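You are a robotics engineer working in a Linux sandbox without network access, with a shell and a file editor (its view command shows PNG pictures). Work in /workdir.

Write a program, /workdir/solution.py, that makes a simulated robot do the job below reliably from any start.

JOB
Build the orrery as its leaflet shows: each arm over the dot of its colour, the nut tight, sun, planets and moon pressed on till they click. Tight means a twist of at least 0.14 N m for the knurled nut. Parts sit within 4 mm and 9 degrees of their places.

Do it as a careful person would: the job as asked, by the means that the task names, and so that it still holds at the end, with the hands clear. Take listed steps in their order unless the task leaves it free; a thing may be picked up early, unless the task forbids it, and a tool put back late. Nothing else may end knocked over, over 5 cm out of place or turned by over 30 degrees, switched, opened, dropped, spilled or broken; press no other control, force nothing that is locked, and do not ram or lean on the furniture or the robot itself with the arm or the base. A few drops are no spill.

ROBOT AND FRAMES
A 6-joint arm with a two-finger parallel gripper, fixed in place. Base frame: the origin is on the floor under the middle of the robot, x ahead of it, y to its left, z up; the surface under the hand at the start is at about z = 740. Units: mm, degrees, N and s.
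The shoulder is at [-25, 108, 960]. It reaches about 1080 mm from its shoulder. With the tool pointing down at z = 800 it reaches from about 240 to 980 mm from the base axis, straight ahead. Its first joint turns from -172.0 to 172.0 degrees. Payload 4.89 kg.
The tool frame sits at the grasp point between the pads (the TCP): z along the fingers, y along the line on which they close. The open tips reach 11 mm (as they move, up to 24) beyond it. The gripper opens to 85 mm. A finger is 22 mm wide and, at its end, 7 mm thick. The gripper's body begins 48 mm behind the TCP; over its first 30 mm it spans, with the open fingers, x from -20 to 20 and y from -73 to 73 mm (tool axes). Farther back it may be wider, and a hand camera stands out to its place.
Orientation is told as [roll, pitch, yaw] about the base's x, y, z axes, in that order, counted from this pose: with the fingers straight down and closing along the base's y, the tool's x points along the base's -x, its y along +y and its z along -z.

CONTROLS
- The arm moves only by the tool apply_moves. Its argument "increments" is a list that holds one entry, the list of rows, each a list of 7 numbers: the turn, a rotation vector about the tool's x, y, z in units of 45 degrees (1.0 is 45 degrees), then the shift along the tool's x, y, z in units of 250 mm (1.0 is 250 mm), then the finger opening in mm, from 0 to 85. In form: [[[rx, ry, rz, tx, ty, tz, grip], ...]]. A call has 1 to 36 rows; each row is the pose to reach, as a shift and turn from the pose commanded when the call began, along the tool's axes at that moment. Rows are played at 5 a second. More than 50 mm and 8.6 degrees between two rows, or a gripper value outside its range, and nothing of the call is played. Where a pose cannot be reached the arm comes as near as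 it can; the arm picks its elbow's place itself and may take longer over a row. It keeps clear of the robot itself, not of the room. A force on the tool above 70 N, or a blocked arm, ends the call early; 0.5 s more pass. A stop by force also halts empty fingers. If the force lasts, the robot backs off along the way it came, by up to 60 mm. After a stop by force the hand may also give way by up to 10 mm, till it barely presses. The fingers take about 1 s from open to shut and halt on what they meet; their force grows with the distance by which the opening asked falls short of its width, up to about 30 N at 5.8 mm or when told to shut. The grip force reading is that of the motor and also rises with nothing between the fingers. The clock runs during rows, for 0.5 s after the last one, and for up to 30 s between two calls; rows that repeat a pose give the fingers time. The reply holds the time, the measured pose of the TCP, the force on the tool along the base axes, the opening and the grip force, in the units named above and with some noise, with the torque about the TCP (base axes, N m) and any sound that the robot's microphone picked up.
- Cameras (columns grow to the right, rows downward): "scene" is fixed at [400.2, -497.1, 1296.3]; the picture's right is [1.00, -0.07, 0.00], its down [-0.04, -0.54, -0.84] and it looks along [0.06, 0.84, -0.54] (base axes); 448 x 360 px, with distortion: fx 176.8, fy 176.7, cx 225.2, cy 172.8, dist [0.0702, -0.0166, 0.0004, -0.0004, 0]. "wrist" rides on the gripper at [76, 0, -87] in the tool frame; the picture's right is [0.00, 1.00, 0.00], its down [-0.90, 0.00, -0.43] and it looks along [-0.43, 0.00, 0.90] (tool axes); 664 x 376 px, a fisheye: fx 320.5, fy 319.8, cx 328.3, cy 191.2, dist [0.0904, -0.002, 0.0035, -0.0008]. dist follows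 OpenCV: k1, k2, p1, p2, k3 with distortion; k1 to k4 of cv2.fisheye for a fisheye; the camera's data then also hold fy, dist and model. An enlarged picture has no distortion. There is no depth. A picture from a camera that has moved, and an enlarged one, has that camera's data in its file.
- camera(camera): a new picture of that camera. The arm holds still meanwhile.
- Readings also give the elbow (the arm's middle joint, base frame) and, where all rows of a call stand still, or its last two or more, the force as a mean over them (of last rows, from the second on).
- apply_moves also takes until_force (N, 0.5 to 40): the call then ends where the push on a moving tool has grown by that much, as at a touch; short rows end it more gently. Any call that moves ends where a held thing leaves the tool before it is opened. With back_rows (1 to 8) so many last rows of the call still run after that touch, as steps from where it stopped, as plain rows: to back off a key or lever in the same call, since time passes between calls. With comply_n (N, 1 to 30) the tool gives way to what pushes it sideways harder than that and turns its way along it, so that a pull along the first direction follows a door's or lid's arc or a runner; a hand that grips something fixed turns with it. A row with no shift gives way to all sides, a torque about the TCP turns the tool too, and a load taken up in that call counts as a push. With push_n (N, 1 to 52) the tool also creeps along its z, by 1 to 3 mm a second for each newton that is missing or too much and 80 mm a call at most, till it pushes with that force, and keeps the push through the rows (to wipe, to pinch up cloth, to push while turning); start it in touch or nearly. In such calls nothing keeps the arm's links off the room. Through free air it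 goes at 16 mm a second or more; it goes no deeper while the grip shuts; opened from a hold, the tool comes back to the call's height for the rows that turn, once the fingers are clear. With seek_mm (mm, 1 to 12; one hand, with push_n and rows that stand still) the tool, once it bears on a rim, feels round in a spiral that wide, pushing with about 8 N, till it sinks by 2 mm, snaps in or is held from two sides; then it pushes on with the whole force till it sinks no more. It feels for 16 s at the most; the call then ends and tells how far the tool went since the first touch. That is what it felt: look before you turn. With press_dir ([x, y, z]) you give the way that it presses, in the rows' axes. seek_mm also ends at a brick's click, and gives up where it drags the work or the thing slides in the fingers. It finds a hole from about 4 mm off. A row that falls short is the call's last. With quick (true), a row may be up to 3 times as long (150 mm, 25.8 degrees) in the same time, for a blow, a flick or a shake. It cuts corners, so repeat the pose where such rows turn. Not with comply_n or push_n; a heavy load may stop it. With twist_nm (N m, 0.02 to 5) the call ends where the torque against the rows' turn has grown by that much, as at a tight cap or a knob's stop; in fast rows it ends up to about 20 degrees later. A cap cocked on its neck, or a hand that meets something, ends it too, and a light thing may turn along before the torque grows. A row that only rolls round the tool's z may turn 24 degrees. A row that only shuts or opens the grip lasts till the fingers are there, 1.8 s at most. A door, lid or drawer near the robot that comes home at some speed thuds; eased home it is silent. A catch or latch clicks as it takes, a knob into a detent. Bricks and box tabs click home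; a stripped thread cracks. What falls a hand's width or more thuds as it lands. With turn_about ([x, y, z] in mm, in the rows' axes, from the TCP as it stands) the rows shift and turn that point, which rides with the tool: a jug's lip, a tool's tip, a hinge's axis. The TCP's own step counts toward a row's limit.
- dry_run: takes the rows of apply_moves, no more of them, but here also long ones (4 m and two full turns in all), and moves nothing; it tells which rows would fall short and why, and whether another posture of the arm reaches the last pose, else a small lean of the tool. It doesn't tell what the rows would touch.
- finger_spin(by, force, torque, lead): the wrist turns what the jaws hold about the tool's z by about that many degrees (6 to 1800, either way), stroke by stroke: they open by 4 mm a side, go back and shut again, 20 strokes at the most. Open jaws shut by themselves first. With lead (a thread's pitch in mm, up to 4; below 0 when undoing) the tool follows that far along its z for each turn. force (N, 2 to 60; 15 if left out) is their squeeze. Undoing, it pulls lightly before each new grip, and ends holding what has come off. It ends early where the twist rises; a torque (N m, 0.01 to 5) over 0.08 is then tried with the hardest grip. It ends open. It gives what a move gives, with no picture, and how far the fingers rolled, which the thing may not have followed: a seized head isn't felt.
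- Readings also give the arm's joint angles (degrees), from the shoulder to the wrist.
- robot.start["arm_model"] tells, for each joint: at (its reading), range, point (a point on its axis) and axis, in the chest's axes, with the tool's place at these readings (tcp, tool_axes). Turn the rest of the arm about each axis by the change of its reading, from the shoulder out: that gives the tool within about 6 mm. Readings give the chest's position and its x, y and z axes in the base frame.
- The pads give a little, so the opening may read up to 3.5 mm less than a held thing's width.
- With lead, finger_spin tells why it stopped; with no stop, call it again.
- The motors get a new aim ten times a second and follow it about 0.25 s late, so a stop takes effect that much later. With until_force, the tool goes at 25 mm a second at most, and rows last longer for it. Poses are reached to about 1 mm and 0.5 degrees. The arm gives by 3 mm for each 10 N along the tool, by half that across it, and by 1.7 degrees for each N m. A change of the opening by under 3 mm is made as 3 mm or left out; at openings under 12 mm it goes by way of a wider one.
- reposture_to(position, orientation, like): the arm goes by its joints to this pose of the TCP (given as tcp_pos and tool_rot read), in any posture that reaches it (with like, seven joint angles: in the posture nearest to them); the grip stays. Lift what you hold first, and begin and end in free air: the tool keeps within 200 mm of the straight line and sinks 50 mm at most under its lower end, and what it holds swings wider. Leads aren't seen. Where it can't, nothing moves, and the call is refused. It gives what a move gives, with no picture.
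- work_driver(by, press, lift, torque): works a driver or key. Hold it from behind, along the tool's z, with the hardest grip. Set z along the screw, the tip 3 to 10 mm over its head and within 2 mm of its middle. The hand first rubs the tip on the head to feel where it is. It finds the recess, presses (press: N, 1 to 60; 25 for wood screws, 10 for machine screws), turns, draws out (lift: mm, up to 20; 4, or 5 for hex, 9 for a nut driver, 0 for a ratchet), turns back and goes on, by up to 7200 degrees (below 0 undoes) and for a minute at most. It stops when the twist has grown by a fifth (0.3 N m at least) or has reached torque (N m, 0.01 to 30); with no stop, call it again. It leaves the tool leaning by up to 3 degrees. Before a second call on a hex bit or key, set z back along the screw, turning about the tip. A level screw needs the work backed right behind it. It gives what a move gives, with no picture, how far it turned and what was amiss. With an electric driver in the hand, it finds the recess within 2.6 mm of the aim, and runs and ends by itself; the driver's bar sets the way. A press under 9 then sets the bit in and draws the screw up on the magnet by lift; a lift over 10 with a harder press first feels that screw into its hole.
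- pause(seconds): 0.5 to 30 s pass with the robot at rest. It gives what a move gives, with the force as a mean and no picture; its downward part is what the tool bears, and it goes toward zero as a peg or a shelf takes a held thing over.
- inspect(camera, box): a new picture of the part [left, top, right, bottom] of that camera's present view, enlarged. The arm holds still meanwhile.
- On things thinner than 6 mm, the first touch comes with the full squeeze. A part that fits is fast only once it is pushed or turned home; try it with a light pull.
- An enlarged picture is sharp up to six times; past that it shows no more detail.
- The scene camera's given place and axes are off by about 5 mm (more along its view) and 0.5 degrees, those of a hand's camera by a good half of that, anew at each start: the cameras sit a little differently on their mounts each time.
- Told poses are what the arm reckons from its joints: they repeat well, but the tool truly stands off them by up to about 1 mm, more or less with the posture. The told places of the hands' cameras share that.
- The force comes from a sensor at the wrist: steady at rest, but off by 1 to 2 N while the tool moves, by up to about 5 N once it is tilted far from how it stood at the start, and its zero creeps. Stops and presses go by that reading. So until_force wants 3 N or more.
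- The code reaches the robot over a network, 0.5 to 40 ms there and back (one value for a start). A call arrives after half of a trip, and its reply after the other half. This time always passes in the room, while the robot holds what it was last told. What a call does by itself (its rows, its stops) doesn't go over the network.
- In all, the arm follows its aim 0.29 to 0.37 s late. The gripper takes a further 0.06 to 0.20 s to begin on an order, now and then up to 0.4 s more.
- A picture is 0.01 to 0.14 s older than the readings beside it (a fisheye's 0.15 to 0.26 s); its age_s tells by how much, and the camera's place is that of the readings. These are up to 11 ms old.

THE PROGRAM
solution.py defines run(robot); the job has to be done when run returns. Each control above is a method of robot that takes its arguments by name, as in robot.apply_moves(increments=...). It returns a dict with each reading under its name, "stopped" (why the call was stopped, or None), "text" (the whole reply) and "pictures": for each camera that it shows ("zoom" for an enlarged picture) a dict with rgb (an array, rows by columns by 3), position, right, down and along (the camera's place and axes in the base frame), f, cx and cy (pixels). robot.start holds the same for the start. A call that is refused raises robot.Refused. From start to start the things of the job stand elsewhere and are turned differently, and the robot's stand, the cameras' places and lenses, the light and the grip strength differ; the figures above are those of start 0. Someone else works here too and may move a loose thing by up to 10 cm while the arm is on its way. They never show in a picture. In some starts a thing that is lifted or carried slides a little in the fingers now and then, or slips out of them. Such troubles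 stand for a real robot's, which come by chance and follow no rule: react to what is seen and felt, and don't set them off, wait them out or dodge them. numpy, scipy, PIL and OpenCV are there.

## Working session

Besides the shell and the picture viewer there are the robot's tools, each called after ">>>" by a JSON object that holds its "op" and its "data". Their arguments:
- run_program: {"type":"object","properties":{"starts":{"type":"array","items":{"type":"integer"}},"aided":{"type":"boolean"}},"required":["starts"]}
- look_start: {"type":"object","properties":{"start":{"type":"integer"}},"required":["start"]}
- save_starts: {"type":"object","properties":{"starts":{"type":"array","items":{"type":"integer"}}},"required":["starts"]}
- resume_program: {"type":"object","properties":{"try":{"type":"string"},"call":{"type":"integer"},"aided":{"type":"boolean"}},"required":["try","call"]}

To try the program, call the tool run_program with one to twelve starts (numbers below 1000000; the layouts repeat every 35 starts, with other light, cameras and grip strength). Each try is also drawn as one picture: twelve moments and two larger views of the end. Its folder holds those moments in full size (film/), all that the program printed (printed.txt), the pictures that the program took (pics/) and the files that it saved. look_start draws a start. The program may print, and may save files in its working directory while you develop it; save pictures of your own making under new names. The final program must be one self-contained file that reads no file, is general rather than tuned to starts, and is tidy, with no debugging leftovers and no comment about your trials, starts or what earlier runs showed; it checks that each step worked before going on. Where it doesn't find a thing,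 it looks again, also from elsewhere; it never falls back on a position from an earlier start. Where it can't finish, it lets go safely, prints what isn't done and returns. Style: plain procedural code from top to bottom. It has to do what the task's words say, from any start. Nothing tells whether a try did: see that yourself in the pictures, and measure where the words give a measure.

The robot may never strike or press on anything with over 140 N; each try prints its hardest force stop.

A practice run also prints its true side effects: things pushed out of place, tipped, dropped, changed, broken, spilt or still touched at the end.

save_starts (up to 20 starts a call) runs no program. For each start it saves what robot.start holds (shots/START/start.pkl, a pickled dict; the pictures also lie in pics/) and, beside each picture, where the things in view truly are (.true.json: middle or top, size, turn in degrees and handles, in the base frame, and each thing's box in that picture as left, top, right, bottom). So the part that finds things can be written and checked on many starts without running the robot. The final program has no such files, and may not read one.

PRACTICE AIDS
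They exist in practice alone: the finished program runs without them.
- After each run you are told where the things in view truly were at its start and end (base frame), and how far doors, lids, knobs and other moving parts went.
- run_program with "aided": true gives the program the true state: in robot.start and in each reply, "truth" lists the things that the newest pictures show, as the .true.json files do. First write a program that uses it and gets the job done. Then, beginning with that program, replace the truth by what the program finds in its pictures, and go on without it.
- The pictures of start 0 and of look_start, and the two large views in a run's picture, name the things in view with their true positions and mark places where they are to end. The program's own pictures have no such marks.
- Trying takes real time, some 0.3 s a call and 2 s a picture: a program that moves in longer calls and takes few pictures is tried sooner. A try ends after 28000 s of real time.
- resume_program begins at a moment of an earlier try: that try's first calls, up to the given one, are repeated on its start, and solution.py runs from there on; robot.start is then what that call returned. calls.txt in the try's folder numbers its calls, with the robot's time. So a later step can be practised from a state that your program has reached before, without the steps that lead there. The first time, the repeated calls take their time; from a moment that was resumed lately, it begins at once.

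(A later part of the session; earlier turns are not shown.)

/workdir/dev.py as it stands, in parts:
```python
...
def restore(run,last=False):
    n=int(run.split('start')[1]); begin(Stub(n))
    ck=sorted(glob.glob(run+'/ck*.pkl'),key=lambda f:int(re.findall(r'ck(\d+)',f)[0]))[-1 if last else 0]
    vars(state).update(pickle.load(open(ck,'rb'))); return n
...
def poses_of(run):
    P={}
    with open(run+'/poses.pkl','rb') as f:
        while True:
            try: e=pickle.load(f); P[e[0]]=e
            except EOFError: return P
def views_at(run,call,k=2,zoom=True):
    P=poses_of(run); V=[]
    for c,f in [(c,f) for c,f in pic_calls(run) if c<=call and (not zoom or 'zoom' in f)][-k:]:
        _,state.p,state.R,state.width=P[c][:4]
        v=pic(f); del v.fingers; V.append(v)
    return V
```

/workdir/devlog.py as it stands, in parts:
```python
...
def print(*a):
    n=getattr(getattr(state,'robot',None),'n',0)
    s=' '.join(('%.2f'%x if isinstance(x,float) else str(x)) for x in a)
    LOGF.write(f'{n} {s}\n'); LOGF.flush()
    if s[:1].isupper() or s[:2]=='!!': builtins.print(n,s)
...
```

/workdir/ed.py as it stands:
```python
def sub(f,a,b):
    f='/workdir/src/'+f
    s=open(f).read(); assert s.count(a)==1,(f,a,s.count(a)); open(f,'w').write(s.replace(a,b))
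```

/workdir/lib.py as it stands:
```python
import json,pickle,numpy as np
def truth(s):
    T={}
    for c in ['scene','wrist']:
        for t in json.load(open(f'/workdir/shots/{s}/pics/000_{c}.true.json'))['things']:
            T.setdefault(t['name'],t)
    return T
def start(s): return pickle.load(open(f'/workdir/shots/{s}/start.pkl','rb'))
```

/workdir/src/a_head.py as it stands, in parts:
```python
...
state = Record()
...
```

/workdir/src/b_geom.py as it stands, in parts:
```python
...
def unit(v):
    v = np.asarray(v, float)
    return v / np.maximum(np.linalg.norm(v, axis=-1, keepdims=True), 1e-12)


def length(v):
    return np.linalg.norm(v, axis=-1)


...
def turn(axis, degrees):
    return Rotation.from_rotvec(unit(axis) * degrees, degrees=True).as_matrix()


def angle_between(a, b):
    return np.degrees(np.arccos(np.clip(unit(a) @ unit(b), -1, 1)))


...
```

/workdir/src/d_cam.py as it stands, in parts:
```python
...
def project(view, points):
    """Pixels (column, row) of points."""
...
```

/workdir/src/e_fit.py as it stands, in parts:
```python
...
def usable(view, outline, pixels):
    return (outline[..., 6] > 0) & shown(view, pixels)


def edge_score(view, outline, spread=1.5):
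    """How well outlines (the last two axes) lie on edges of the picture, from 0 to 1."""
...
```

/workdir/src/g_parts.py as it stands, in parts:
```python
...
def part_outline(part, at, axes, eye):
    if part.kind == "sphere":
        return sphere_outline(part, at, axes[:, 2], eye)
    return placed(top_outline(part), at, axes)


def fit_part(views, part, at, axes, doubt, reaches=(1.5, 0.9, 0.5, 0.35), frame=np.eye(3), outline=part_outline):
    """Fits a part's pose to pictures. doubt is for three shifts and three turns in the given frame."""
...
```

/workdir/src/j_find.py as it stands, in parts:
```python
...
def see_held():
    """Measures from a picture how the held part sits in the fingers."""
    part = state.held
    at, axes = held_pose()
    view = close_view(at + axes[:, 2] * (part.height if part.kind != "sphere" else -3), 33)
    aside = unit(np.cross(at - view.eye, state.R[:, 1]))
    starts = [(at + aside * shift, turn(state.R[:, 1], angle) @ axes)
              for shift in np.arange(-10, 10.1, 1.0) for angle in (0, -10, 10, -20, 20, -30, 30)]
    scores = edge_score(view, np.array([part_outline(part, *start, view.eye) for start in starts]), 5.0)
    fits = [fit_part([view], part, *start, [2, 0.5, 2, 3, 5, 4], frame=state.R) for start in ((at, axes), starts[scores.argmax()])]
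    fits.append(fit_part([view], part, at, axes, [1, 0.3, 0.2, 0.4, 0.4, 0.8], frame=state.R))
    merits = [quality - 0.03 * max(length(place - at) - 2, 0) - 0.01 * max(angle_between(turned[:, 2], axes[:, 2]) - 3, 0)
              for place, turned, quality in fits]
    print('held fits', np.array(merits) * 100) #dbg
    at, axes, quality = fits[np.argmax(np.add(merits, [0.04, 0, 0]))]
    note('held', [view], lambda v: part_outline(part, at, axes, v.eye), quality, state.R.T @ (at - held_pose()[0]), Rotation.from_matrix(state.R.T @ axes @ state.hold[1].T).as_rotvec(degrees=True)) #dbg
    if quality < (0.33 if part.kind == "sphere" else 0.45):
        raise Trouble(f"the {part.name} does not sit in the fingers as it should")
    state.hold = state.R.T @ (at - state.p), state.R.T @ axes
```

```bash
cd /workdir; cat src/k_grip.py; cat src/y_begin.py main.py
```

```text
# ---------------------------------------------------------------- taking and setting down
# A grasp has the tool's pose, how far short of it the hand may stop (leeway), the width between the pads,
# the least that this may come to, the opening beforehand, and a cost.

def ring_grasp(part, at, yaw, lean):
    """An arm is taken by the hub with one finger over its bar, the gear and the nut by the rim."""
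    R, slope = tool_frame(yaw, lean), np.radians(abs(lean))
    offset = 7.0 if (part.kind == "gear" and lean) or (part.kind == "arm" and abs(lean) > 30) else 0.0
    tips = 5.2 + 2.5 * np.tan(slope) + offset / 12 if part.kind == "arm" else 2.0 + (11 - offset) * np.sin(slope)
    p = at_height(at, rest_level(at[2]) + tips) + R[:, 0] * np.sign(lean) * offset - R[:, 2] * tip_reach(part.width)
    return Record(p=p, R=R, width=part.width, least=part.width, cost=abs(lean) / 40, leeway=2.5)


def ball_grasp(part, at, axes, yaw, lean, inset=11.0, deepest=8.0):
    """The pads on the ball, at most inset from their lower long edge, with the fingers just clear of the ground."""
    R, cos, sin = tool_frame(yaw, lean), np.cos(np.radians(lean)), abs(np.sin(np.radians(lean)))
    room = at[2] - rest_level(cloud(part, at, axes)[:, 2].min()) - 1.3
    inset = min(inset, room / (cos + sin)) if lean else inset
    deep = min((room - inset * sin) / cos, 0.8 * part.radius, deepest)
    p = at + R[:, 2] * (deep - tip_reach(part.width)) + R[:, 0] * np.copysign(11 - inset, lean)
    cost = abs(lean) / 40 + max(0.0, 4 - min(deep, inset, 22 - inset))
    return Record(p=p, R=R, width=part.width, least=part.width, cost=cost, leeway=max(deep / cos - 0.5, 2.5))


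def loose_grasp(part, at, axes, yaw, lean, inset):
    """A grasp round a lying sphere and whatever of its sleeve comes between the pads. It may turn as they shut."""
    grasp = ball_grasp(part, at, axes, yaw, lean, inset)
    x, y, _ = ((cloud(part, at, axes) - grasp.p) @ grasp.R).T
    low, high = min(y[np.abs(x) < 12].min(), -part.radius), max(y[np.abs(x) < 12].max(), part.radius)
    grasp.p = grasp.p + grasp.R @ [0, (low + high) / 2, tip_reach(grasp.width) - tip_reach(min(high - low, grasp.width))]
    grasp.width, grasp.least = high - low, 2 * part.radius
    grasp.cost += min(abs(wrapped(yaw - bearing(axes[:, 2]), 180)) / 15, 3.5) + 0.5 * (inset != 11)
    return grasp


def tilt_of(axes):
    return angle_between(axes[:, 2], UP)


def is_lying(part, axes):
    return tilt_of(axes) > (20 if part.kind == "sphere" else 7)


def tilted(part, axes, R, tilt):
    """The axes of a part in a tool with orientation R, turned the least way to this tilt. An arm's bar comes level."""
    if part.kind == "arm":
        axes = swing(axes[:, 0], at_height(axes[:, 0], 0)) @ axes
    hinge = np.cross(axes[:, 2], UP) if tilt_of(axes) < 160 else -R[:, 1]
    return turn(hinge, tilt_of(axes) - tilt) @ axes


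def rest_level(z):
    """The height of what a thing rests on, given its lowest point as measured."""
    return TABLE if z < TABLE + 2.5 else z


def firm_grasps(part, at, axes):
    """The grasps that are good for mounting an upright part."""
    if part.kind == "arm":
        return [ring_grasp(part, at, bearing(axes[:, 0]) + side, lean) for side in (90, -90) for lean in (0, 12, -12, 24, -24)]
    if part.kind == "sphere":
        return [ball_grasp(part, at, axes, yaw, lean) for yaw in range(0, 360, 15) for lean in (0, 18, -18, -32, -42)]
    return [ring_grasp(part, at, yaw, lean) for yaw in range(0, 360, 15) for lean in (0, 18, -18, -32)]


def all_grasps(part, at, axes):
    """The grasps that are good for moving a part to another place. Those askew of an arm's bar reach farther out."""
    grasps = []
    if part.kind != "sphere" and is_lying(part, axes):
        return grasps
    if part.kind == "arm":
        for askew in (-28, -20, -12, -5, 5, 12, 20, 28):
            for side, lean in ((90, 35), (90, -35), (-90, 35), (-90, -35)):
                grasps.append(ring_grasp(part, at, bearing(axes[:, 0]) + side + askew, lean))
                grasps[-1].cost += 4 + abs(askew) / 2
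    if part.kind == "sphere" and not is_lying(part, axes):
        grasps = [ball_grasp(part, at, axes, yaw, lean, inset, deepest) for yaw in range(0, 360, 15)
                  for lean in (0, 18, -18, -32, 35) for inset, deepest in ((4, 8), (18, 8), (4, 2.5), (11, 2.5))]
        for grasp in grasps:
            grasp.cost += 1.0
    if part.kind != "sphere" or not 20 < tilt_of(axes) < 160:
        return grasps + firm_grasps(part, at, axes)
    return [loose_grasp(part, at, axes, bearing(axes[:, 2]) + off, lean, inset) for off in range(0, 360, 15)
            for lean, inset in ((0, 11), (0, 5), (0, 17), (15, 11), (-15, 11), (30, 11), (-30, 11), (45, 11), (-42, 11))]


def leaning_grasps(part, at, axes):
    """Grasps of a lying sphere from which the hand can turn it upright, or on its side if it is upside down."""
    grasps, tilt = [], 75.0 if tilt_of(axes) > 120 else 0.0
    for yaw in range(0, 360, 30) if tilt_of(axes) > 168 else [bearing(axes[:, 2])]:
        for final in (38, 30, 45):
            lean = tilt_of(axes) - tilt - final
            grasps.append(ball_grasp(part, at, axes, yaw, lean))
            grasps[-1].cost += abs(final - 38) / 20 - abs(lean) / 40
            grasps[-1].tilt = tilt
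    return grasps


def handles(part, at, axes):
    """Where a ring can be pinched: the line or spot between the pads, the width there and the way of closing."""
    drums = [(0, 0, 6 if part.kind == "gear" else 12, part.width)]
    if part.kind == "arm":
        collar = ARMS[part.colour][1] - PIN_LENGTH
        drums += [(x, collar - 3, collar, 12.0) for x in part.posts]
    for x, low, high, width in drums:
        core = at + np.linspace([x, 0, low], [x, 0, high], 7) @ axes.T
        yield from ((core, width, closing) for closing in heading(np.arange(0, 360, 15)) @ axes.T)
        if high - low > 10:
            yield from ((core[[3]], high - low, closing) for closing in (axes[:, 2], -axes[:, 2]))


def righting_grasps(part, at, axes):
    """Grasps of a fallen ring, each with the least tilt at which the hand can leave it on the table.

    From a small tilt it falls flat by itself; else it is laid on its side for the next grasp.
    """
    points, grasps = cloud(part, at, axes), []
    tilts = (0, 12, 24, 95) if part.kind == "arm" else (0, 15, 30, 45, 90)
    for core, width, closing in handles(part, at, axes):
        boxes = np.array(hand_boxes(width + 1.5) + hand_boxes(width + 12))
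        for lean in (0, 15, -15, 30, -30, 45, -45) if abs(closing[2]) < 0.45 else ():
            ahead = turn(closing, lean) @ unit(closing * closing[2] - UP)
            R = np.c_[np.cross(closing, ahead), closing, ahead]
            ups = [(tilt, UP @ tilted(part, axes, R, tilt) @ axes.T) for tilt in tilts]
            ups = [(tilt, up) for tilt, up in ups if -ahead @ up > 0.67 and abs(closing @ up) < 0.4]
            for aside, deep in [(aside, deep) for aside in (0, 4, -4, 7.5, -7.5, 11, -11) for deep in (8, 5.5, 3.3, 1)] if ups else ():
                p = core.mean(0) + R @ [aside, 0, deep - tip_reach(width)]
                x, _, z = ((core - p) @ R).T
                cover = np.mean((np.abs(x) < 8.8) & (z < tip_reach(width) - 2.2))
                tips = p + np.array([[a, b * (width / 2 + 9), tip_reach(width)] for a in (11, -11) for b in (1, -1)]) @ R.T
                clear = [tilt for tilt, up in ups if (tips @ up).min() > (points @ up).min() + 1]
                if cover > 0.4 and clear and tips[:, 2].min() > TABLE + 1:
                    local = (points - p) @ R
                    local[:, 1] = np.abs(local[:, 1])
                    if not np.all((local[:, None] > boxes[:, 0] - [0.5, 0, 0]) & (local[:, None] < boxes[:, 1] + 0.5), -1).any():
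                        cost = clear[0] / 10 + abs(lean) / 40 + 2 * (1 - cover) + abs(aside) / 12 + abs(deep - 8) / 8 + 3 * abs(closing[2])
                        grasps.append(Record(p=p, R=R, width=width, least=width, tilt=clear[0], cost=cost, leeway=2.5))
    return grasps


def best_grasp(part, grasps, maps, more_cost=None):
    """The grasp that is freest of other things, or None if none is within reach."""
    rated = []
    for grasp in grasps:
        if within_reach(grasp.p, grasp.R):
            grasp.cost += 5 * sum(length(p - grasp.p) < 15 and angle_between(R[:, 0], grasp.R[:, 0]) < 25 for p, R in part.failed)
            costs = {spare: crowding(maps, grasp.p, grasp.R, hand_shape(round(grasp.width), round(grasp.width + spare))) + fee
                     for spare, fee in ((11, 0.0), (6, 1.2))}
            spare = min(costs, key=costs.get)
            grasp.opening, grasp.cost = max(grasp.width + spare, 15), grasp.cost + costs[spare]
            rated.append(grasp)
    best = None
    for grasp in sorted(rated, key=lambda one: one.cost):
        if best is None or grasp.cost < best.cost:
            grasp.cost += more_cost(grasp) if more_cost else 0.0
            best = grasp if best is None or grasp.cost < best.cost else best
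    return best if best and best.cost < np.inf else None


def take(part, grasp):
    print('take', part.name, 'cost %.1f lean %.0f' % (grasp.cost, angle_between(grasp.R[:, 2], -UP)), grasp.opening, grasp.p) #dbg
    part.failed.append((grasp.p, grasp.R))
    state.grip = grasp.opening
    approach(grasp.p, grasp.R, grasp.leeway)
    set_grip(0)
    print('width', state.width, grasp.width) #dbg
    if not grasp.least - 4.5 < state.width < grasp.width + 3.0:
        set_grip(grasp.opening)
        raise Trouble(f"the fingers did not close on the {part.name}")
    part.failed.pop()
    state.held, state.hold = part, (state.R.T @ (part.at - state.p), state.R.T @ part.axes)
    move(state.p + UP * 20, step=7)


def let_go():
    part = state.held
    part.at, part.axes = held_pose()
    state.held = None
    set_grip(state.width + 12)


def on_table(part, spot, axes):
    """Where a part with these axes is when it rests on a spot of the table."""
    return at_height(spot, TABLE - cloud(part, np.zeros(3), axes)[:, 2].min())


def plan_setting_down(part, tilt, next_cost):
    """A free spot and a turn in which to set the held part down, so that it is easy to take next."""
    maps, axes, best = obstacles(part), tilted(part, held_pose()[1], state.R, tilt), Record(cost=np.inf)
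    body = np.vstack([hand_shape(round(state.width), round(state.width + 12)), cloud(part, *state.hold)[::3]])
    roll = posture(*state.aim).joints[5]
    for i, spot in enumerate(free_spots(part, 42 if part.kind == "sphere" else 55)):
        for yaw in range(0, 360, 20):
            turned = turn(UP, yaw) @ axes
            at = on_table(part, spot, turned)
            p, R = pose_for(state.hold, at, turned)
            if within_reach(p, R):
                cost = 0.06 * i + abs(posture(p, R).joints[5] - roll) / 500 + crowding(maps, p + UP * 2, R, body)
                if cost < best.cost:
                    cost += next_cost(at, turned)
                    best = Record(cost=cost, at=at, axes=turned) if cost < best.cost else best
        if best.cost < 0.06 * i + 0.8:
            break
    if best.cost == np.inf:
        raise Trouble(f"there is no room to set the {part.name} down")
    print('set down', part.name, 'cost %.1f' % best.cost, best.at) #dbg
    return best


def set_down(tilt, next_cost=lambda at, axes: 0.0):
    """Sets the held part on a free spot of the table, with this tilt, and lets go of it."""
    part = state.held
    plan = plan_setting_down(part, tilt, next_cost)
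    approach(*pose_for(state.hold, plan.at + UP * 22, plan.axes))
    if part.kind == "sphere" and not tilt:
        see_held()
    axes = held_pose()[1]
    p, R = pose_for(state.hold, plan.at, swing(axes[:, 2], plan.axes[:, 2]) @ axes)
    if not reachable(p, R) or crowding(obstacles(part), p + UP * 2, R, hand_shape(round(state.width)), 0) > 3:
        p, R = pose_for(state.hold, on_table(part, plan.at, axes), axes)
    move(p + UP * 14, R)
    if move(p - UP * 8, R, step=2, until_force=3):
        state.table[cells(plan.at)] = False
        raise Trouble("the table was not felt under the part")
    print('touch', state.p - p) #dbg
    if state.p[2] > p[2] + (10 if tilt else 6):
        raise Trouble("something stands where the part was to be set down")
    let_go()


# ---------------------------------------------------------------- the job

def begin(robot):
    state.robot, state.mount, state.held, state.heard = robot, np.zeros(6), None, ""
    take_readings(robot.start)
    state.grip = min(85.0, state.width)
    state.arm, state.lens = read_arm_model(robot.start), read_camera(robot.start)
    state.parts, state.surveys, state.random = make_parts(), 0, np.random.default_rng(0)


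def free_hand():
    """After a mishap: sets down what is held, and opens the fingers."""
    for _ in range(2):
        try:
            if state.held:
                set_down(tilt_of(state.held.axes) if is_lying(state.held, state.held.axes) else 0.0)
        except Trouble as trouble:
            print(f"Setting down: {trouble}.")
    if state.held:
        let_go()
    if state.grip < 20:
        move(state.p + UP * 15)
        set_grip(25)


def attempt(step, part, tries):
    """Does a step with a part, again if it goes wrong. Tells whether it is done."""
    for _ in range(tries):
        try:
            step(part)
            return True
        except (Trouble, state.robot.Refused) as trouble:
            print(f"{part.name.capitalize()}: {trouble}.")
            free_hand()
    return False


def build():
    find_base()
    survey()
    checkpoint() #dbg
    spheres = [part for part in state.parts.values() if part.kind == "sphere"]
    rings = [part for part in state.parts.values() if part.kind != "sphere"]
    awkward = [part for part in reversed(spheres) if not attempt(lambda one: make_ready(one, 10), part, 1)]
    for part in awkward:
        attempt(make_ready, part, 3)
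    cleared_for = np.full(3, np.inf)
    for i, part in enumerate(rings):
        if length(state.base - cleared_for) > 10:
            cleared_for = state.base
            for later in rings[i + 1:] + spheres:
                attempt(make_room, later, 3)
        if not attempt(mount_nut if part.kind == "nut" else mount_ring, part, 5):
            return
    checkpoint() #dbg
    for part in spheres:
        attempt(mount_sphere, part, 5)


def run(robot):
    robot = Spy(robot) #dbg
    begin(robot)
    try:
        build()
    except (Trouble, robot.Refused) as trouble:
        print(f"Stopped: {trouble}.")
    rise_to_survey()
    missing = [name for name, part in state.parts.items() if not part.mounted]
    print("Not mounted: " + ", ".join(missing) + "." if missing else "The orrery is built.")
```

```bash
cd /workdir; cat src/l_mount.py; cat devlog.py m_inject.py
```

```text
# ---------------------------------------------------------------- getting a part ready

def before(part):
    """The names of the parts that are mounted before this one."""
    names = list(state.parts)
    return names[:names.index(part.name)]


def plan_mounting(part, hold, maps):
    """The axes in which a part, held so, is best mounted, with the cost of that."""
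    at, axes = mounted_pose(part)
    at = at + UP * GEAR_DROP * (part.kind == "gear")
    body, best = hand_shape(round(part.width), round(part.width + 10)), Record(cost=np.inf)
    for yaw in range(0, 360, {"arm": 360, "gear": 60}.get(part.kind, 20)):
        p, R = pose_for(hold, at, turn(UP, yaw) @ axes)
        roll = posture(p, R).joints[5]
        if reachable(p, R, 15) and reachable(at_height(p, TABLE + 215), R, 6) and (part.kind == "arm" or abs(roll) < 120):
            cost = crowding(maps, p, R, body, 0.15) + abs(roll) / 1000
            best = Record(cost=cost, axes=turn(UP, yaw) @ axes) if cost < best.cost else best
    return best


def mounting_grasp(part, at, axes, maps):
    """The best grasp in which a part can be both taken and mounted."""
    grasps = [grasp for grasp in firm_grasps(part, at, axes) if part.kind != "nut" or grasp.R[2, 2] < -0.999]
    return best_grasp(part, grasps, maps, lambda grasp: plan_mounting(part, (grasp.R.T @ (at - grasp.p), grasp.R.T @ axes), maps).cost)


def next_grasp(part, at, axes, maps):
    """The grasp that brings a part on: to stand it up if it lies, else to mount it."""
    if is_lying(part, axes):
        return best_grasp(part, (leaning_grasps if part.kind == "sphere" else righting_grasps)(part, at, axes), maps[0])
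    return mounting_grasp(part, at, axes, maps[1])


def cost_of(grasp):
    return grasp.cost if grasp else 1000.0


def make_ready(part, dearest=np.inf):
    """Stands a part up and moves it into the clear as needed. Gives the grasp in which to mount it."""
    for moves in range(6):
        locate(part)
        maps = obstacles(part), obstacles(part, before(part))
        grasp, lying = next_grasp(part, part.at, part.axes, maps), is_lying(part, part.axes)
        easy = best_grasp(part, all_grasps(part, part.at, part.axes), maps[0]) if cost_of(grasp) > 4.5 else None
        print('ready?', part.name, 'lying' * bool(lying), '%.1f %.1f' % (cost_of(grasp), cost_of(easy))) #dbg
        if min(cost_of(grasp), cost_of(easy)) > dearest:
            raise Trouble("it is hemmed in, so others go first")
        if cost_of(easy) + 2.5 < cost_of(grasp) and moves < 3:
            take(part, easy)
            set_down(tilt_of(part.axes) if lying else 0.0,
                     lambda at, axes: 0.0 if part.kind == "sphere" and not lying else cost_of(next_grasp(part, at, axes, maps)))
        elif grasp is None:
            break
        elif lying:
            take(part, grasp)
            set_down(grasp.tilt, lambda at, axes: cost_of(next_grasp(part, at, axes, maps)) if grasp.tilt > 60 else 0.0)
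        else:
            return grasp
    raise Trouble(f"there is no way to take the {part.name} for mounting")


def make_room(part):
    """Moves a part away now if the parts mounted before it will leave no room to take it."""
    if part.at is None or cost_of(mounting_grasp(part, part.at, part.axes, obstacles(part, before(part)))) > 4.5:
        make_ready(part)


# ---------------------------------------------------------------- mounting

GEAR_DROP, THREAD_PITCH, THREAD_START = 40.0, 1.0, TABLE + 129


def mounted_axes(part):
    """The axes in which the held part is to go on the orrery."""
    plan = plan_mounting(part, state.hold, obstacles(part))
    print('mount plan', part.name, plan.cost) #dbg
    if plan.cost > 30:
        raise Trouble(f"there is no room to mount the {part.name} as it is held")
    return plan.axes


def line_up_ring(part):
    """Brings the held ring over the column. Gives the tool's pose for any height of the ring's underside."""
    for _ in range(3):
        axes, yaw = mounted_axes(part), state.base[2]
        approach(*pose_for(state.hold, at_height(state.base, THREAD_TOP + 14), axes))
        if base_in_place():
            see_held()
            axes = turn(UP, state.base[2] - yaw) @ axes
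            return lambda z: pose_for(state.hold, at_height(state.base, z), axes)
        find_base_again()
    raise Trouble("the base is not to be seen under the hand")


def sink(push, enough, rows=6):
    """Pushes the held part down till it is lower than enough or sinks no more. Gives its height."""
    for _ in range(12):
        start = held_pose()[0][2]
        stand(rows, push_n=push, comply_n=2, press_dir=-UP)
        print('sink', push, held_pose()[0][2] - enough, state.force) #dbg
        if not enough < held_pose()[0][2] < start - 0.6:
            break
    return held_pose()[0][2]


def mount_ring(part):
    """Slides the gear or an arm down the hexagonal column."""
    take(part, make_ready(part))
    pose_at = line_up_ring(part)
    move(*pose_at(THREAD_TOP + 8))
    if not move(*pose_at(HEX_TOP + 3), step=5, until_force=6):
        raise Trouble(f"the {part.name} did not go over the thread")
    goal = part.seat + GEAR_DROP * (part.kind == "gear")
    p, R = pose_at(HEX_TOP + 2)
    for shift in 1.2 * heading(np.array([0, 180, 90, 270, 0])):
        if sink(7, HEX_TOP - 6, 5) < HEX_TOP - 3:
            break
        move(p + shift, R, step=3)
    else:
        raise Trouble(f"the {part.name} did not go on the column")
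    if part.kind == "gear":
        move(at_height(state.p, state.p[2] + goal - held_pose()[0][2]), step=4, comply_n=2)
    elif sink(8, goal + 1, int(np.clip((held_pose()[0][2] - goal) / 3 + 6, 6, 34))) > goal + 1.5:
        sink(15, goal + 1)
    if held_pose()[0][2] > goal + 4:
        raise Trouble(f"the {part.name} stuck on the column")
    if held_pose()[0][2] < goal - 5:
        raise Trouble(f"the {part.name} found no seat")
    let_go()
    part.mounted, (part.at, part.axes) = True, mounted_pose(part)


def mount_nut(part):
    """Sets the nut on the thread and turns it till it is tight."""
    take(part, make_ready(part))
    pose_at = line_up_ring(part)
    move(*pose_at(THREAD_TOP + 4))
    if sink(5, THREAD_START + 1, 12) > THREAD_TOP - 4:
        stand(10, push_n=8, seek_mm=3)
        print('nut seek', held_pose()[0][2], state.reply['text'][-200:]) #dbg
        if sink(5, THREAD_START + 1, 12) > THREAD_TOP - 4:
            raise Trouble("the nut did not go on the thread")
    let_go()
    p, R = pose_at(THREAD_START)
    for turns in range(2, 18, 2):
        move(*pose_at(max(THREAD_START + 2 - turns, part.seat + 2)))
        spin(720, torque=0.22)
        print('spin', held_pose()[0][2], state.reply['stopped']) #dbg
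        if state.reply["stopped"]:
            break
    tight = "torque" in (state.reply["stopped"] or "")
    top, quality = measure_pin(state.parts["sun"], R)
    if not tight or (turns < 6 and (quality < 0.5 or top[2] > THREAD_TOP + 1.5)):
        take_nut_off(part, p, R)
        raise Trouble("the nut did not come tight on the arms")
    part.mounted, (part.at, part.axes) = True, mounted_pose(part)


def spin(degrees, **options):
    take_readings(state.robot.finger_spin(by=degrees, force=20, lead=np.sign(degrees) * THREAD_PITCH, **options))
    state.grip = state.width


def take_nut_off(part, p, R):
    """Unscrews the nut, with the hand about this pose, till it is held."""
    approach(p, R)
    for _ in range(6):
        spin(-720)
        print('undo', held_pose()[0][2], state.reply['stopped'], state.width) #dbg
        if abs(state.width - part.width + 1) < 3:
            state.held, state.grip = part, 0.0
            move(state.p + UP * 25, step=5)
            return
        set_grip(part.width + 10)
        move(p, R)


def pin_outline(part, top, eye):
    if part.name == "sun":
        return placed(top_outline(state.parts["nut"]), top - UP * (THREAD_TOP - state.parts["nut"].seat), np.eye(3))
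    collar = circle(top - UP * PIN_LENGTH, 6.0)
    return np.vstack([collar, rod_sides(top - UP * 1.5, top - UP * 6, 2.0, eye, 6), circle(top, 1.35, count=12)])


def measure_pin(part, R):
    """The top of a sphere's pin, seen from either side of this orientation of the tool, and how well it is seen."""
    top, views = pin_place(part), []
    for side in (45, -45):
        go_to_see(top, 190, bearing(R[:, 1]) - 90 + side, min(np.degrees(np.arcsin(R[2, 0])), 0), 6)
        views.append(close_view(top - UP * 6, 28))
    top, quality = fit_anywhere(views, lambda x, view: pin_outline(part, x, view.eye), top, np.arange(-6, 7.0), 8)
    note('pin', views, lambda v: pin_outline(part, top, v.eye), quality, top - pin_place(part)) #dbg
    return top, quality


def find_pin(part, R):
    top, quality = measure_pin(part, R)
    if quality < 0.5:
        find_base_again()
        raise Trouble(f"the pin for the {part.name} is not where it should be")
    return top


def work_onto_pin(part, top):
    """Slides the held sphere down its pin, rocking it so that it cannot stay cocked."""
    def depth():
        return top[2] - (held_pose()[0][2] - part.stem)

    sink(5, top[2] + part.stem - 3)
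    print('on pin', held_pose()[0] - UP * part.stem - top, state.force, state.heard) #dbg
    if depth() < 1.5:
        stand(10, push_n=8, seek_mm=2, press_dir=-UP)
        print('seek', held_pose()[0] - UP * part.stem - top, state.reply['text'][-200:]) #dbg
    if depth() < 1.5 or depth() > PIN_LENGTH + 9:
        raise Trouble(f"the {part.name} did not go on its pin")
    if "snap" not in state.heard:
        p, R = state.aim
        pivot = held_pose()[0] - UP * (part.stem - 3)
        rocks = [turn(heading(720 * share), 3.0 * np.sin(np.pi * share)) @ turn(UP, 10 * np.sin(2 * np.pi * share))
                 for share in np.linspace(0, 1, 25)[1:]]
        play([(pivot + rock @ (p - pivot), rock @ R) for rock in rocks], push_n=6, press_dir=-UP)
        print('rocked', held_pose()[0] - UP * part.stem - top, state.force, state.heard) #dbg


def press_home(part):
    """Presses on the ball with the shut fingertips till it clicks."""
    R = state.R if state.R[2, 2] < -0.99 else swing(state.R[:, 2], -UP) @ state.R
    p = part.at + UP * part.radius - R[:, 2] * tip_reach(0)
    move(at_height(state.p, p[2] + 16))
    move(p + UP * 16, R)
    set_grip(0)
    move(p - UP * 6, R, step=3, until_force=4)
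    for push in (14, 20, 26, 33, 41, 50):
        stand(6, push_n=push, comply_n=2, press_dir=-UP)
        print('press', push, state.p - p, state.force, state.heard, angle_between(state.R[:, 2], R[:, 2]), state.width) #dbg
        if "snap" in state.heard:
            break
    move(at_height(state.p, p[2] + 20), step=8)


def mount_sphere(part):
    """Puts a sphere on its pin and presses it on till it clicks."""
    take(part, make_ready(part))
    R = pose_for(state.hold, part.at, mounted_axes(part))[1]
    top = find_pin(part, R)
    approach(*pose_for(state.hold, top + UP * (part.stem + 15), R @ state.hold[1]))
    see_held()
    axes = swing(held_pose()[1][:, 2], UP) @ held_pose()[1]
    move(*pose_for(state.hold, top + UP * (part.stem + 3), axes))
    state.heard = ""
    work_onto_pin(part, top)
    let_go()
    if "snap" not in state.heard:
        press_home(part)
    if "snap" not in state.heard:
        raise Trouble(f"the {part.name} did not click")
    part.mounted, (part.at, part.axes) = True, mounted_pose(part)


import time, builtins, pickle
np.set_printoptions(precision=1,suppress=True,linewidth=200)
LOGF=open('log.txt','w')
def print(*a):
    n=getattr(getattr(state,'robot',None),'n',0)
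    s=' '.join(('%.2f'%x if isinstance(x,float) else str(x)) for x in a)
    LOGF.write(f'{n} {s}\n'); LOGF.flush()
    if s[:1].isupper() or s[:2]=='!!': builtins.print(n,s)
class Spy:
    def __init__(s,r): s.r=r; s.n=0; s.start=r.start; s.Refused=r.Refused
    def __getattr__(s,k):
        f=getattr(s.r,k)
        def g(**a):
            x=f(**a); s.n+=1
            if k in ('inspect','camera'):
                with open('poses.pkl','ab') as fh: pickle.dump((s.n,state.p,state.R,state.width,getattr(state,'hold',None),getattr(state.held,'name',None),getattr(state,'base',None)),fh)
            if isinstance(x,dict):
                if x.get('stopped') and 'as much as was asked' not in x['stopped'] and 'torque asked' not in x['stopped']: print('!!' if 'seek_mm' not in a else 'stop',x['stopped'][:150],x['tcp_pos'],x['grip_width'])
                if x.get('heard'): print('heard' if x['heard']=='snap' else '!! heard',x['heard'])
                if 'out of reach' in x.get('text',''): print('!! out of reach',x['tcp_pos'])
            return x
        return g
def note(tag,views,outline,*a):
    print('see',tag,*a)
    ims=[]
    for v in views:
        im=v.rgb.copy()
        if outline:
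            o=outline(v)
            for u in project(v,o[o[:,6]>0,:3]):
                if np.all(np.abs(u)<5000): cv2.circle(im,(int(u[0]*16),int(u[1]*16)),28,(0,255,255),-1,cv2.LINE_AA,4)
        ims.append(cv2.resize(im,(500,500),interpolation=cv2.INTER_AREA))
    if ims: cv2.imwrite(f"n{state.robot.n:04d}_{tag.replace(' ','_')}.jpg",np.hstack(ims)[:,:,::-1])
def checkpoint():
    import pickle
    pickle.dump({k:v for k,v in vars(state).items() if k not in ('robot','survey','reply')},open(f'ck{state.robot.n}.pkl','wb'))


_fly, _make_ready, _close_fits = fly, make_ready, close_fits
def true_of(name):
    r = state.robot.camera(camera="wrist")
    if 'truth' not in r: return None
    things = r['truth']['things'] if isinstance(r['truth'], dict) else r['truth']
    name = {'gear': 'gear wheel', 'nut': 'knurled nut'}.get(name, name)
    return [(t.get('centre'), t.get('tilt')) for t in things if t['name'] == name]
def fly(p, R):
    part = state.held
    if part and part.name in state.to_drop:
        state.to_drop.remove(part.name)
        body = np.vstack([hand_shape(26), cloud(part, *state.hold)])
        way = way_over(cruising_heights(), body, *state.aim, p, R)
        n = int(state.rng.integers(min(4, len(way)), len(way) + 1))
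        if n > 30: follow(way[:n - 10]); way = way[n - 10:]; n = 10
        p0, R0 = state.aim
        rows = [[*Rotation.from_matrix(R0.T @ R).as_rotvec(degrees=True) / 45, *R0.T @ (p - p0) / 250, 0 if i < n - 2 else part.width + 15] for i, (p, R) in enumerate(way[:n] + way[n - 1:n] * 4)]
        state.held = None; state.grip = part.width + 15
        take_readings(state.robot.apply_moves(increments=[np.array(rows).tolist()]))
        part.at, part.fell = at_height(state.p, TABLE), True
        state.robot.pause(seconds=1.5)
        raise Trouble(f"injected drop at {state.p}: {true_of(part.name)}")
    _fly(p, R)
def close_fits(views, part, middle, radius):
    for at, axes in _close_fits(views, part, middle, radius):
        if part.name == 'nut' and state.nut_up is not None and is_lying(part, axes) and axes[:, 2] @ state.nut_up > 0:
            at, axes = at + axes[:, 2] * 12, axes * [1, -1, -1]
        yield at, axes
def make_ready(part, dearest=np.inf):
    if part.name == 'nut' and state.flip:
        state.flip = False
        _make_ready(part)
        grasp = best_grasp(part, [ring_grasp(part, part.at, yaw, -42) for yaw in range(0, 360, 15)], obstacles(part))
        take(part, grasp)
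        R = turn(state.R[:, 1], 1) @ state.R
        sign = 1 if R[2, 2] < state.R[2, 2] else -1
        state.hold = state.hold
        move(state.p + UP * 60); move(state.p, turn(state.R[:, 1], sign * 8) @ state.R)
        set_down(88)
        part.fell, state.nut_up = True, part.axes[:, 2]
        grasp = _make_ready(part)
        print('Flipped nut?', true_of('nut'))
        state.nut_up = None
        return grasp
    return _make_ready(part, dearest)

def run(robot):
    robot = Spy(robot)
    begin(robot)
    state.rng = np.random.default_rng(int(abs(state.p[0] * 10)))
    state.to_drop = list(state.rng.choice([c + ' arm' for c in ARMS], 3, replace=False)) + ['gear'] * (state.rng.random() < 0.3)
    state.flip, state.nut_up = state.rng.random() < 0.7, None
    print('Plan', state.to_drop, state.flip)
    try:
        build()
    except (Trouble, robot.Refused) as trouble:
        print(f"Stopped: {trouble}.")
    rise_to_survey()
    missing = [name for name, part in state.parts.items() if not part.mounted]
    print("Not mounted: " + ", ".join(missing) + "." if missing else "The orrery is built.")
```

```bash
cd /workdir; cat dev.py; cat t_pin.py; cat t_right.py; cat t_fall.py; ls runs | tail -30; ls runs/025_start22 | head -30
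```

```text
import glob,pickle,numpy as np,cv2,sys,time
np.set_printoptions(precision=2,suppress=True,linewidth=200)
from lib import *
for f in sorted(glob.glob('/workdir/src/[a-y]_*.py')): exec(compile(open(f).read(),f,'exec'))
def note(*a): pass
class Stub:
    def __init__(s,n): s.start=start(n%35)
def load(path):
    n=int(path.split('start')[1].split('/')[0].split('_')[0]); begin(Stub(n))
    T,L=pickle.load(open(path+'/log.pkl','rb')); V={}
    for e in L:
        state.p,state.R,state.width=e['p'],e['R'],e['width']
        v=as_view(dict(e['told'],rgb=cv2.imdecode(e['png'],1))); V.setdefault(e['tag'],[]).append(v)
    return T,V
def sheet(ims,cols,out='/tmp/m.png',sc=1.0):
    ims=[cv2.resize(np.ascontiguousarray(i if i.ndim==3 else np.dstack([i]*3)).astype(np.uint8),None,fx=sc,fy=sc,interpolation=cv2.INTER_AREA) for i in ims]
    h=max(i.shape[0] for i in ims);w=max(i.shape[1] for i in ims)
    ims=[cv2.copyMakeBorder(i,0,h-i.shape[0],0,w-i.shape[1],0) for i in ims]
    while len(ims)%cols: ims.append(ims[0]*0)
    cv2.imwrite(out,np.vstack([np.hstack(ims[i:i+cols]) for i in range(0,len(ims),cols)])[:,:,::-1])
def dots(im,uv,col=(0,255,255),r=1):
    for u in np.reshape(uv,(-1,2)):
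        if np.all(np.abs(u)<5000): cv2.circle(im,(int(round(u[0]*16)),int(round(u[1]*16))),int(r*16),col,-1,cv2.LINE_AA,4)
    return im
TN={'gear':'gear wheel','nut':'knurled nut','sun':'yellow sun','moon':'white moon'}
def true_pose(T,part):
    t=T.get(TN.get(part.name,part.name))
    if t is None: return None
    c=np.array(t['centre'],float)
    if part.kind=='sphere':
        a=heading(t['yaw']+90)*np.sin(np.radians(t['tilt']))-UP*np.cos(np.radians(t['tilt']))
        return c-a*4.7,swing(UP,-a) if t['tilt']>0 else np.eye(3)
    if part.kind=='arm': c=c-heading(t['yaw'])*(t['size'][0]/2-13)
    return at_height(c,t['foot_top_z'][0]),turn(UP,t['yaw'])
def wood_of(v,b):
    uv=project(v,np.vstack([circle(at_height(b,TABLE),r)[:,:3] for r in (110,140,170,200)]))
    return np.median(sample(log_colours(v),uv)[shown(v,uv)],0)
import json
def pic(path):
    d=json.load(open(path[:-4]+'.json')); d['rgb']=cv2.imread(path)[:,:,::-1].copy()
    for k in ('position','right','down','along'): d[k]=np.array(d[k],float)
    v=as_view(d); v.fingers=np.zeros(d['rgb'].shape[:2],np.uint8); return v
import re
def restore(run,last=False):
    n=int(run.split('start')[1]); begin(Stub(n))
    ck=sorted(glob.glob(run+'/ck*.pkl'),key=lambda f:int(re.findall(r'ck(\d+)',f)[0]))[-1 if last else 0]
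    vars(state).update(pickle.load(open(ck,'rb'))); return n
def pic_calls(run):
    fs=sorted([f for f in glob.glob(run+'/pics/*.png') if '/000_' not in f],key=lambda f:int(f.split('/')[-1].split('_')[0]))
    cs=[int(l.split()[0]) for l in open(run+'/calls.txt') if l.split() and l.split()[-1] in ('inspect','camera')]
    return list(zip(cs,fs))
def views_before(run,call,k=2):
    return [pic(f) for c,f in pic_calls(run) if c<=call][-k:] if 0 else [pic(f) for f in [f for c,f in pic_calls(run) if c<=call][-k:]]
def poses_of(run):
    P={}
    with open(run+'/poses.pkl','rb') as f:
        while True:
            try: e=pickle.load(f); P[e[0]]=e
            except EOFError: return P
def views_at(run,call,k=2,zoom=True):
    P=poses_of(run); V=[]
    for c,f in [(c,f) for c,f in pic_calls(run) if c<=call and (not zoom or 'zoom' in f)][-k:]:
        _,state.p,state.R,state.width=P[c][:4]
        v=pic(f); del v.fingers; V.append(v)
    return V
import glob,re,sys,numpy as np
rows=[]
for f in sorted(sum([glob.glob(f'runs/{r}_start*/log.txt') for r in sys.argv[1:]],[])):
    name=None; cur=None
    for l in open(f):
        m=re.match(r'\d+ mount plan (.*?) [\d.]+$',l.strip())
        if m: name=m[1]; cur=dict(run=f.split('/')[1],name=name); rows.append(cur)
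        if cur is None: continue
        v=[np.array(x.split(),float) for x in re.findall(r'\[([-\d. e+]+)\]',l)]
        if ' see held' in l: cur['held']=np.r_[v[0],v[1]]; cur['q']=l.split()[3]
        if ' on pin' in l: cur['on']=np.r_[v[0],v[1][2]]; cur['s0']='snap' in l
        if ' seek' in l and 'nut' not in l: cur['seek']=v[0]
        if ' rocked' in l: cur['rock']=np.r_[v[0][2],v[1][2]]; cur['s1']='snap' in l
        if ' press ' in l: cur.setdefault('press',[]).append((int(l.split()[2]),v[0][2]))
np.set_printoptions(precision=1,suppress=True,linewidth=200)
for r in sorted([r for r in rows if 'on' in r],key=lambda r:r['name']):
    print(r['run'][2:].replace('start',''),r['name'].split()[0],r['q'],r['held'][[0,2,4]],r['on'],'SEEK' if 'seek' in r else '',r.get('rock',''),'S' if r.get('s1') or r['s0'] else '',[(a,float(b)) for a,b in r.get('press',[])[-1:]])
from dev import *
for run,call,name,c in (('1',123,'red arm',[690,574,750]),('1',142,'blue arm',[767,325,776]),('1',181,'black arm',[748,217,769]),('5',143,'blue arm',[595,506,750]),('22',149,'blue arm',[263,657,756]),('22',169,'green arm',[458,598,765]),('5',204,'nut',[787,393,754]),('1',202,'nut',[774,277,776])):
    run='runs/023_start'+run; restore(run,True); ck=state.parts; restore(run); fresh=make_parts()
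    for k,p in ck.items(): fresh[k].at,fresh[k].axes,fresh[k].mounted=p.at,p.axes,p.mounted
    state.parts=fresh; part=fresh[name]; part.fell=True
    V=views_at(run,call); at,axes,q=fit_fallen(V,part,np.array(c,float),50+part.pivot*.4)[0]; part.at,part.axes=at,axes
    t=time.time(); G=righting_grasps(part,at,axes); t1=time.time()-t; g=best_grasp(part,G,obstacles(part))
    print(name,'%.2f tilt %.0f'%(q,tilt_of(axes)),at,len(G),'%.1fs %.1fs'%(t1,time.time()-t),g and ('cost %.1f'%g.cost,g.width,g.tilt,'lean %.0f'%angle_between(g.R[:,2],-UP),g.R[:,1]@axes))
for name in list(ARMS):
    part=fresh[name+' arm']; axes=turn([1,0,0],180-np.degrees(np.arccos(7/(ARMS[name][1]-10)))); at=on_table(part,[600,0],axes)
    G=sorted(righting_grasps(part,at,axes),key=lambda g:g.cost)
    print(name,'%.0f'%tilt_of(axes),len(G),[(round(g.cost,1),g.width,g.tilt,round(angle_between(g.R[:,2],-UP))) for g in G[:12:4]])
from dev import *
mode=sys.argv[1]; ims=[]
for run in sys.argv[2:]:
    run='runs/023_start'+run; L=open(run+'/log.txt').read().splitlines()
    for i,l in enumerate(L):
        m=re.match(r"(\d+) drop ([a-z ]+) \[(.*?)\] \[(.*?)\] (\[\{.*)",l)
        if not m: continue
        t=eval(m[5])[0]
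        if t['tilt']==0 and t['foot_top_z'][0]<745 and t['name']!='black arm' or t['name']=='gear wheel': continue
        n=restore(run); fresh=make_parts()
        for k,p in state.parts.items(): fresh[k].at,fresh[k].axes=p.at,p.axes
        state.parts=fresh
        part=state.parts[m[2]]; part.fell=True; c=np.array(t['centre'],float)
        if mode=='close':
            call=int([x for x in L[i:] if 'drop close' in x][0].split()[0]); mid=c+[8,-6,0]; rad=40+part.pivot/2+10
        else: call=int(m[1]); mid=at_height(state.base,0)+np.array(m[4].split(),float); rad=200
        V=views_at(run,call); t0=time.time(); fits=fit_fallen(V,part,mid,rad)
        if not fits: print(n,part.name,'none'); continue
        at,axes,q=fits[0]; s=t['size']; off=np.array([s[0]/2-13,0,s[2]/2]) if part.kind=='arm' else UP*6
        print(n,part.name,'true tilt',t['tilt'],'fit %.0f'%tilt_of(axes),'err',(at+axes@off-c).round(0),'q',np.array([f[2] for f in fits[:3]]),'%.0fs'%(time.time()-t0))
        for v in V:
            o=ring_outline(part,at,axes,v.eye); ims.append(cv2.resize(dots(v.rgb.copy(),project(v,o[o[:,6]>0,:3]),r=2),(330,330),interpolation=cv2.INTER_AREA))
sheet(ims,6,out=f'/tmp/m_{mode}{sys.argv[2]}.png')
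022_start11
022_start13
022_start2
022_start22
022_start24
022_start6
023_start1
023_start11
023_start17
023_start22
023_start4
023_start5
024_start1
024_start11
024_start17
024_start22
024_start24
024_start27
024_start28
024_start4
024_start5
024_start6
025_start11
025_start22
025_start24
025_start28
025_start3
025_start30
025_start34
025_start7
calls.txt
ck55.pkl
film
film.png
log.txt
n0059_sun.jpg
n0063_purple_planet.jpg
n0069_orange_planet.jpg
n0082_orange_planet.jpg
n0089_held.jpg
n0096_orange_planet.jpg
n0101_red_planet.jpg
n0105_blue_planet.jpg
n0112_held.jpg
n0119_blue_planet.jpg
n0123_moon.jpg
n0136_moon.jpg
n0143_held.jpg
n0151_moon.jpg
n0155_green_planet.jpg
n0168_green_planet.jpg
n0175_held.jpg
n0182_green_planet.jpg
n0186_black_planet.jpg
n0193_held.jpg
n0200_black_planet.jpg
n0204_sun.jpg
n0217_sun.jpg
n0224_held.jpg
n0231_sun.jpg
```

```bash
cd /workdir; cp -r src src_ctx6; cat > /tmp/e1.py <<'EOF'
from ed import sub
sub('j_find.py','''    aside = unit(np.cross(at - view.eye, state.R[:, 1]))
    starts = [(at + aside * shift, turn(state.R[:, 1], angle) @ axes)
              for shift in np.arange(-10, 10.1, 1.0) for angle in (0, -10, 10, -20, 20, -30, 30)]
    scores = edge_score(view, np.array([part_outline(part, *start, view.eye) for start in starts]), 5.0)
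    fits = [fit_part([view], part, *start, [2, 0.5, 2, 3, 5, 4], frame=state.R) for start in ((at, axes), starts[scores.argmax()])]
    fits.append(fit_part([view], part, at, axes, [1, 0.3, 0.2, 0.4, 0.4, 0.8], frame=state.R))
    merits = [quality - 0.03 * max(length(place - at) - 2, 0) - 0.01 * max(angle_between(turned[:, 2], axes[:, 2]) - 3, 0)
              for place, turned, quality in fits]
    print('held fits', np.array(merits) * 100) #dbg
    at, axes, quality = fits[np.argmax(np.add(merits, [0.04, 0, 0]))]
''','''
    def in_sight(*pose):
        outline = part_outline(part, *pose, view.eye)
        return usable(view, outline, project(view, outline[:, :3])).sum() + 1

    def score(pose):
        return edge_score(view, part_outline(part, *pose, view.eye), 5.0) * min(in_sight(*pose) / expected, 1)

    def merit(place, turned, quality):
        return (quality * min(in_sight(place, turned) / expected, 1) - 0.03 * max(length(place - at) - 2, 0)
                - 0.01 * max(angle_between(turned[:, 2], axes[:, 2]) - 3, 0))

    aside, expected = unit(np.cross(at - view.eye, state.R[:, 1])), in_sight(at, axes)
    slid = [(at + aside * shift, turn(state.R[:, 1], angle) @ axes)
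            for shift in np.arange(-10, 10.1, 1.0) for angle in (0, -10, 10, -20, 20, -30, 30)]
    fits = [fit_part([view], part, *start, [2, 0.5, 2, 3, 5, 4], frame=state.R)
            for start in ((at, axes), max(slid[::7], key=score), max(slid, key=score))]
    fits.append(fit_part([view], part, at, axes, [1, 0.3, 0.2, 0.4, 0.4, 0.8], frame=state.R))
    print('held fits', np.array([merit(*fit) for fit in fits]) * 100) #dbg
    at, axes, quality = fits[np.argmax(np.add([merit(*fit) for fit in fits], [0.04, 0.01, 0, 0]))]
''')
EOF
python /tmp/e1.py 2>&1 || PYTHONPATH=/workdir python /tmp/e1.py
cat > t_held.py <<'EOF'
from dev import *
import builtins
ims=[]
for run in sorted(sum([glob.glob(f'runs/{r}_start*') for r in sys.argv[1:]],[])):
    if not glob.glob(run+'/ck*') or not glob.glob(run+'/pics/*') or not glob.glob(run+'/poses.pkl'): continue
    restore(run); P=poses_of(run)
    for l in open(run+'/log.txt'):
        if ' see held' not in l: continue
        n=int(l.split()[0]); old=np.array(' '.join(re.findall(r'\[([-\d. e+]+)\]',l)).split(),float)
        V=views_at(run,n,1); state.hold=P[n][4]; state.held=state.parts[P[n][5]]
        close_view=lambda *a: V[0]; out=[]
        note=lambda tag,views,o,*a: out.extend(a); print=lambda *a: None
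        try: see_held()
        except Trouble as t: out.append('TROUBLE')
        new=np.r_[out[1],out[2]]
        if np.abs(new-old)[:3].max()>0.5 or np.abs(new-old)[3:].max()>2 or np.abs(new[:3]).max()>2.5 or np.abs(new[3:]).max()>4 or len(out)>3:
            builtins.print(run[5:],n,state.held.name,'old',l.split()[3],old,'new %.2f'%out[0],new,out[3:])
EOF
time python t_held.py 024 025
```

```text
Traceback (most recent call last):
  File "/workdir/t_held.py", line 13, in <module>
    try: see_held()
         ~~~~~~~~^^
  File "/workdir/src/j_find.py", line 202, in see_held
    view = close_view(at + axes[:, 2] * (part.height if part.kind != "sphere" else -3), 33)
  File "/workdir/src/d_cam.py", line 86, in close_view
    return as_view(state.robot.inspect(camera="wrist", box=box)["pictures"]["zoom"])
                   ^^^^^^^^^^^^^^^^^^^
AttributeError: 'Stub' object has no attribute 'inspect'

real	0m0.728s
user	0m0.742s
sys	0m0.090s
```

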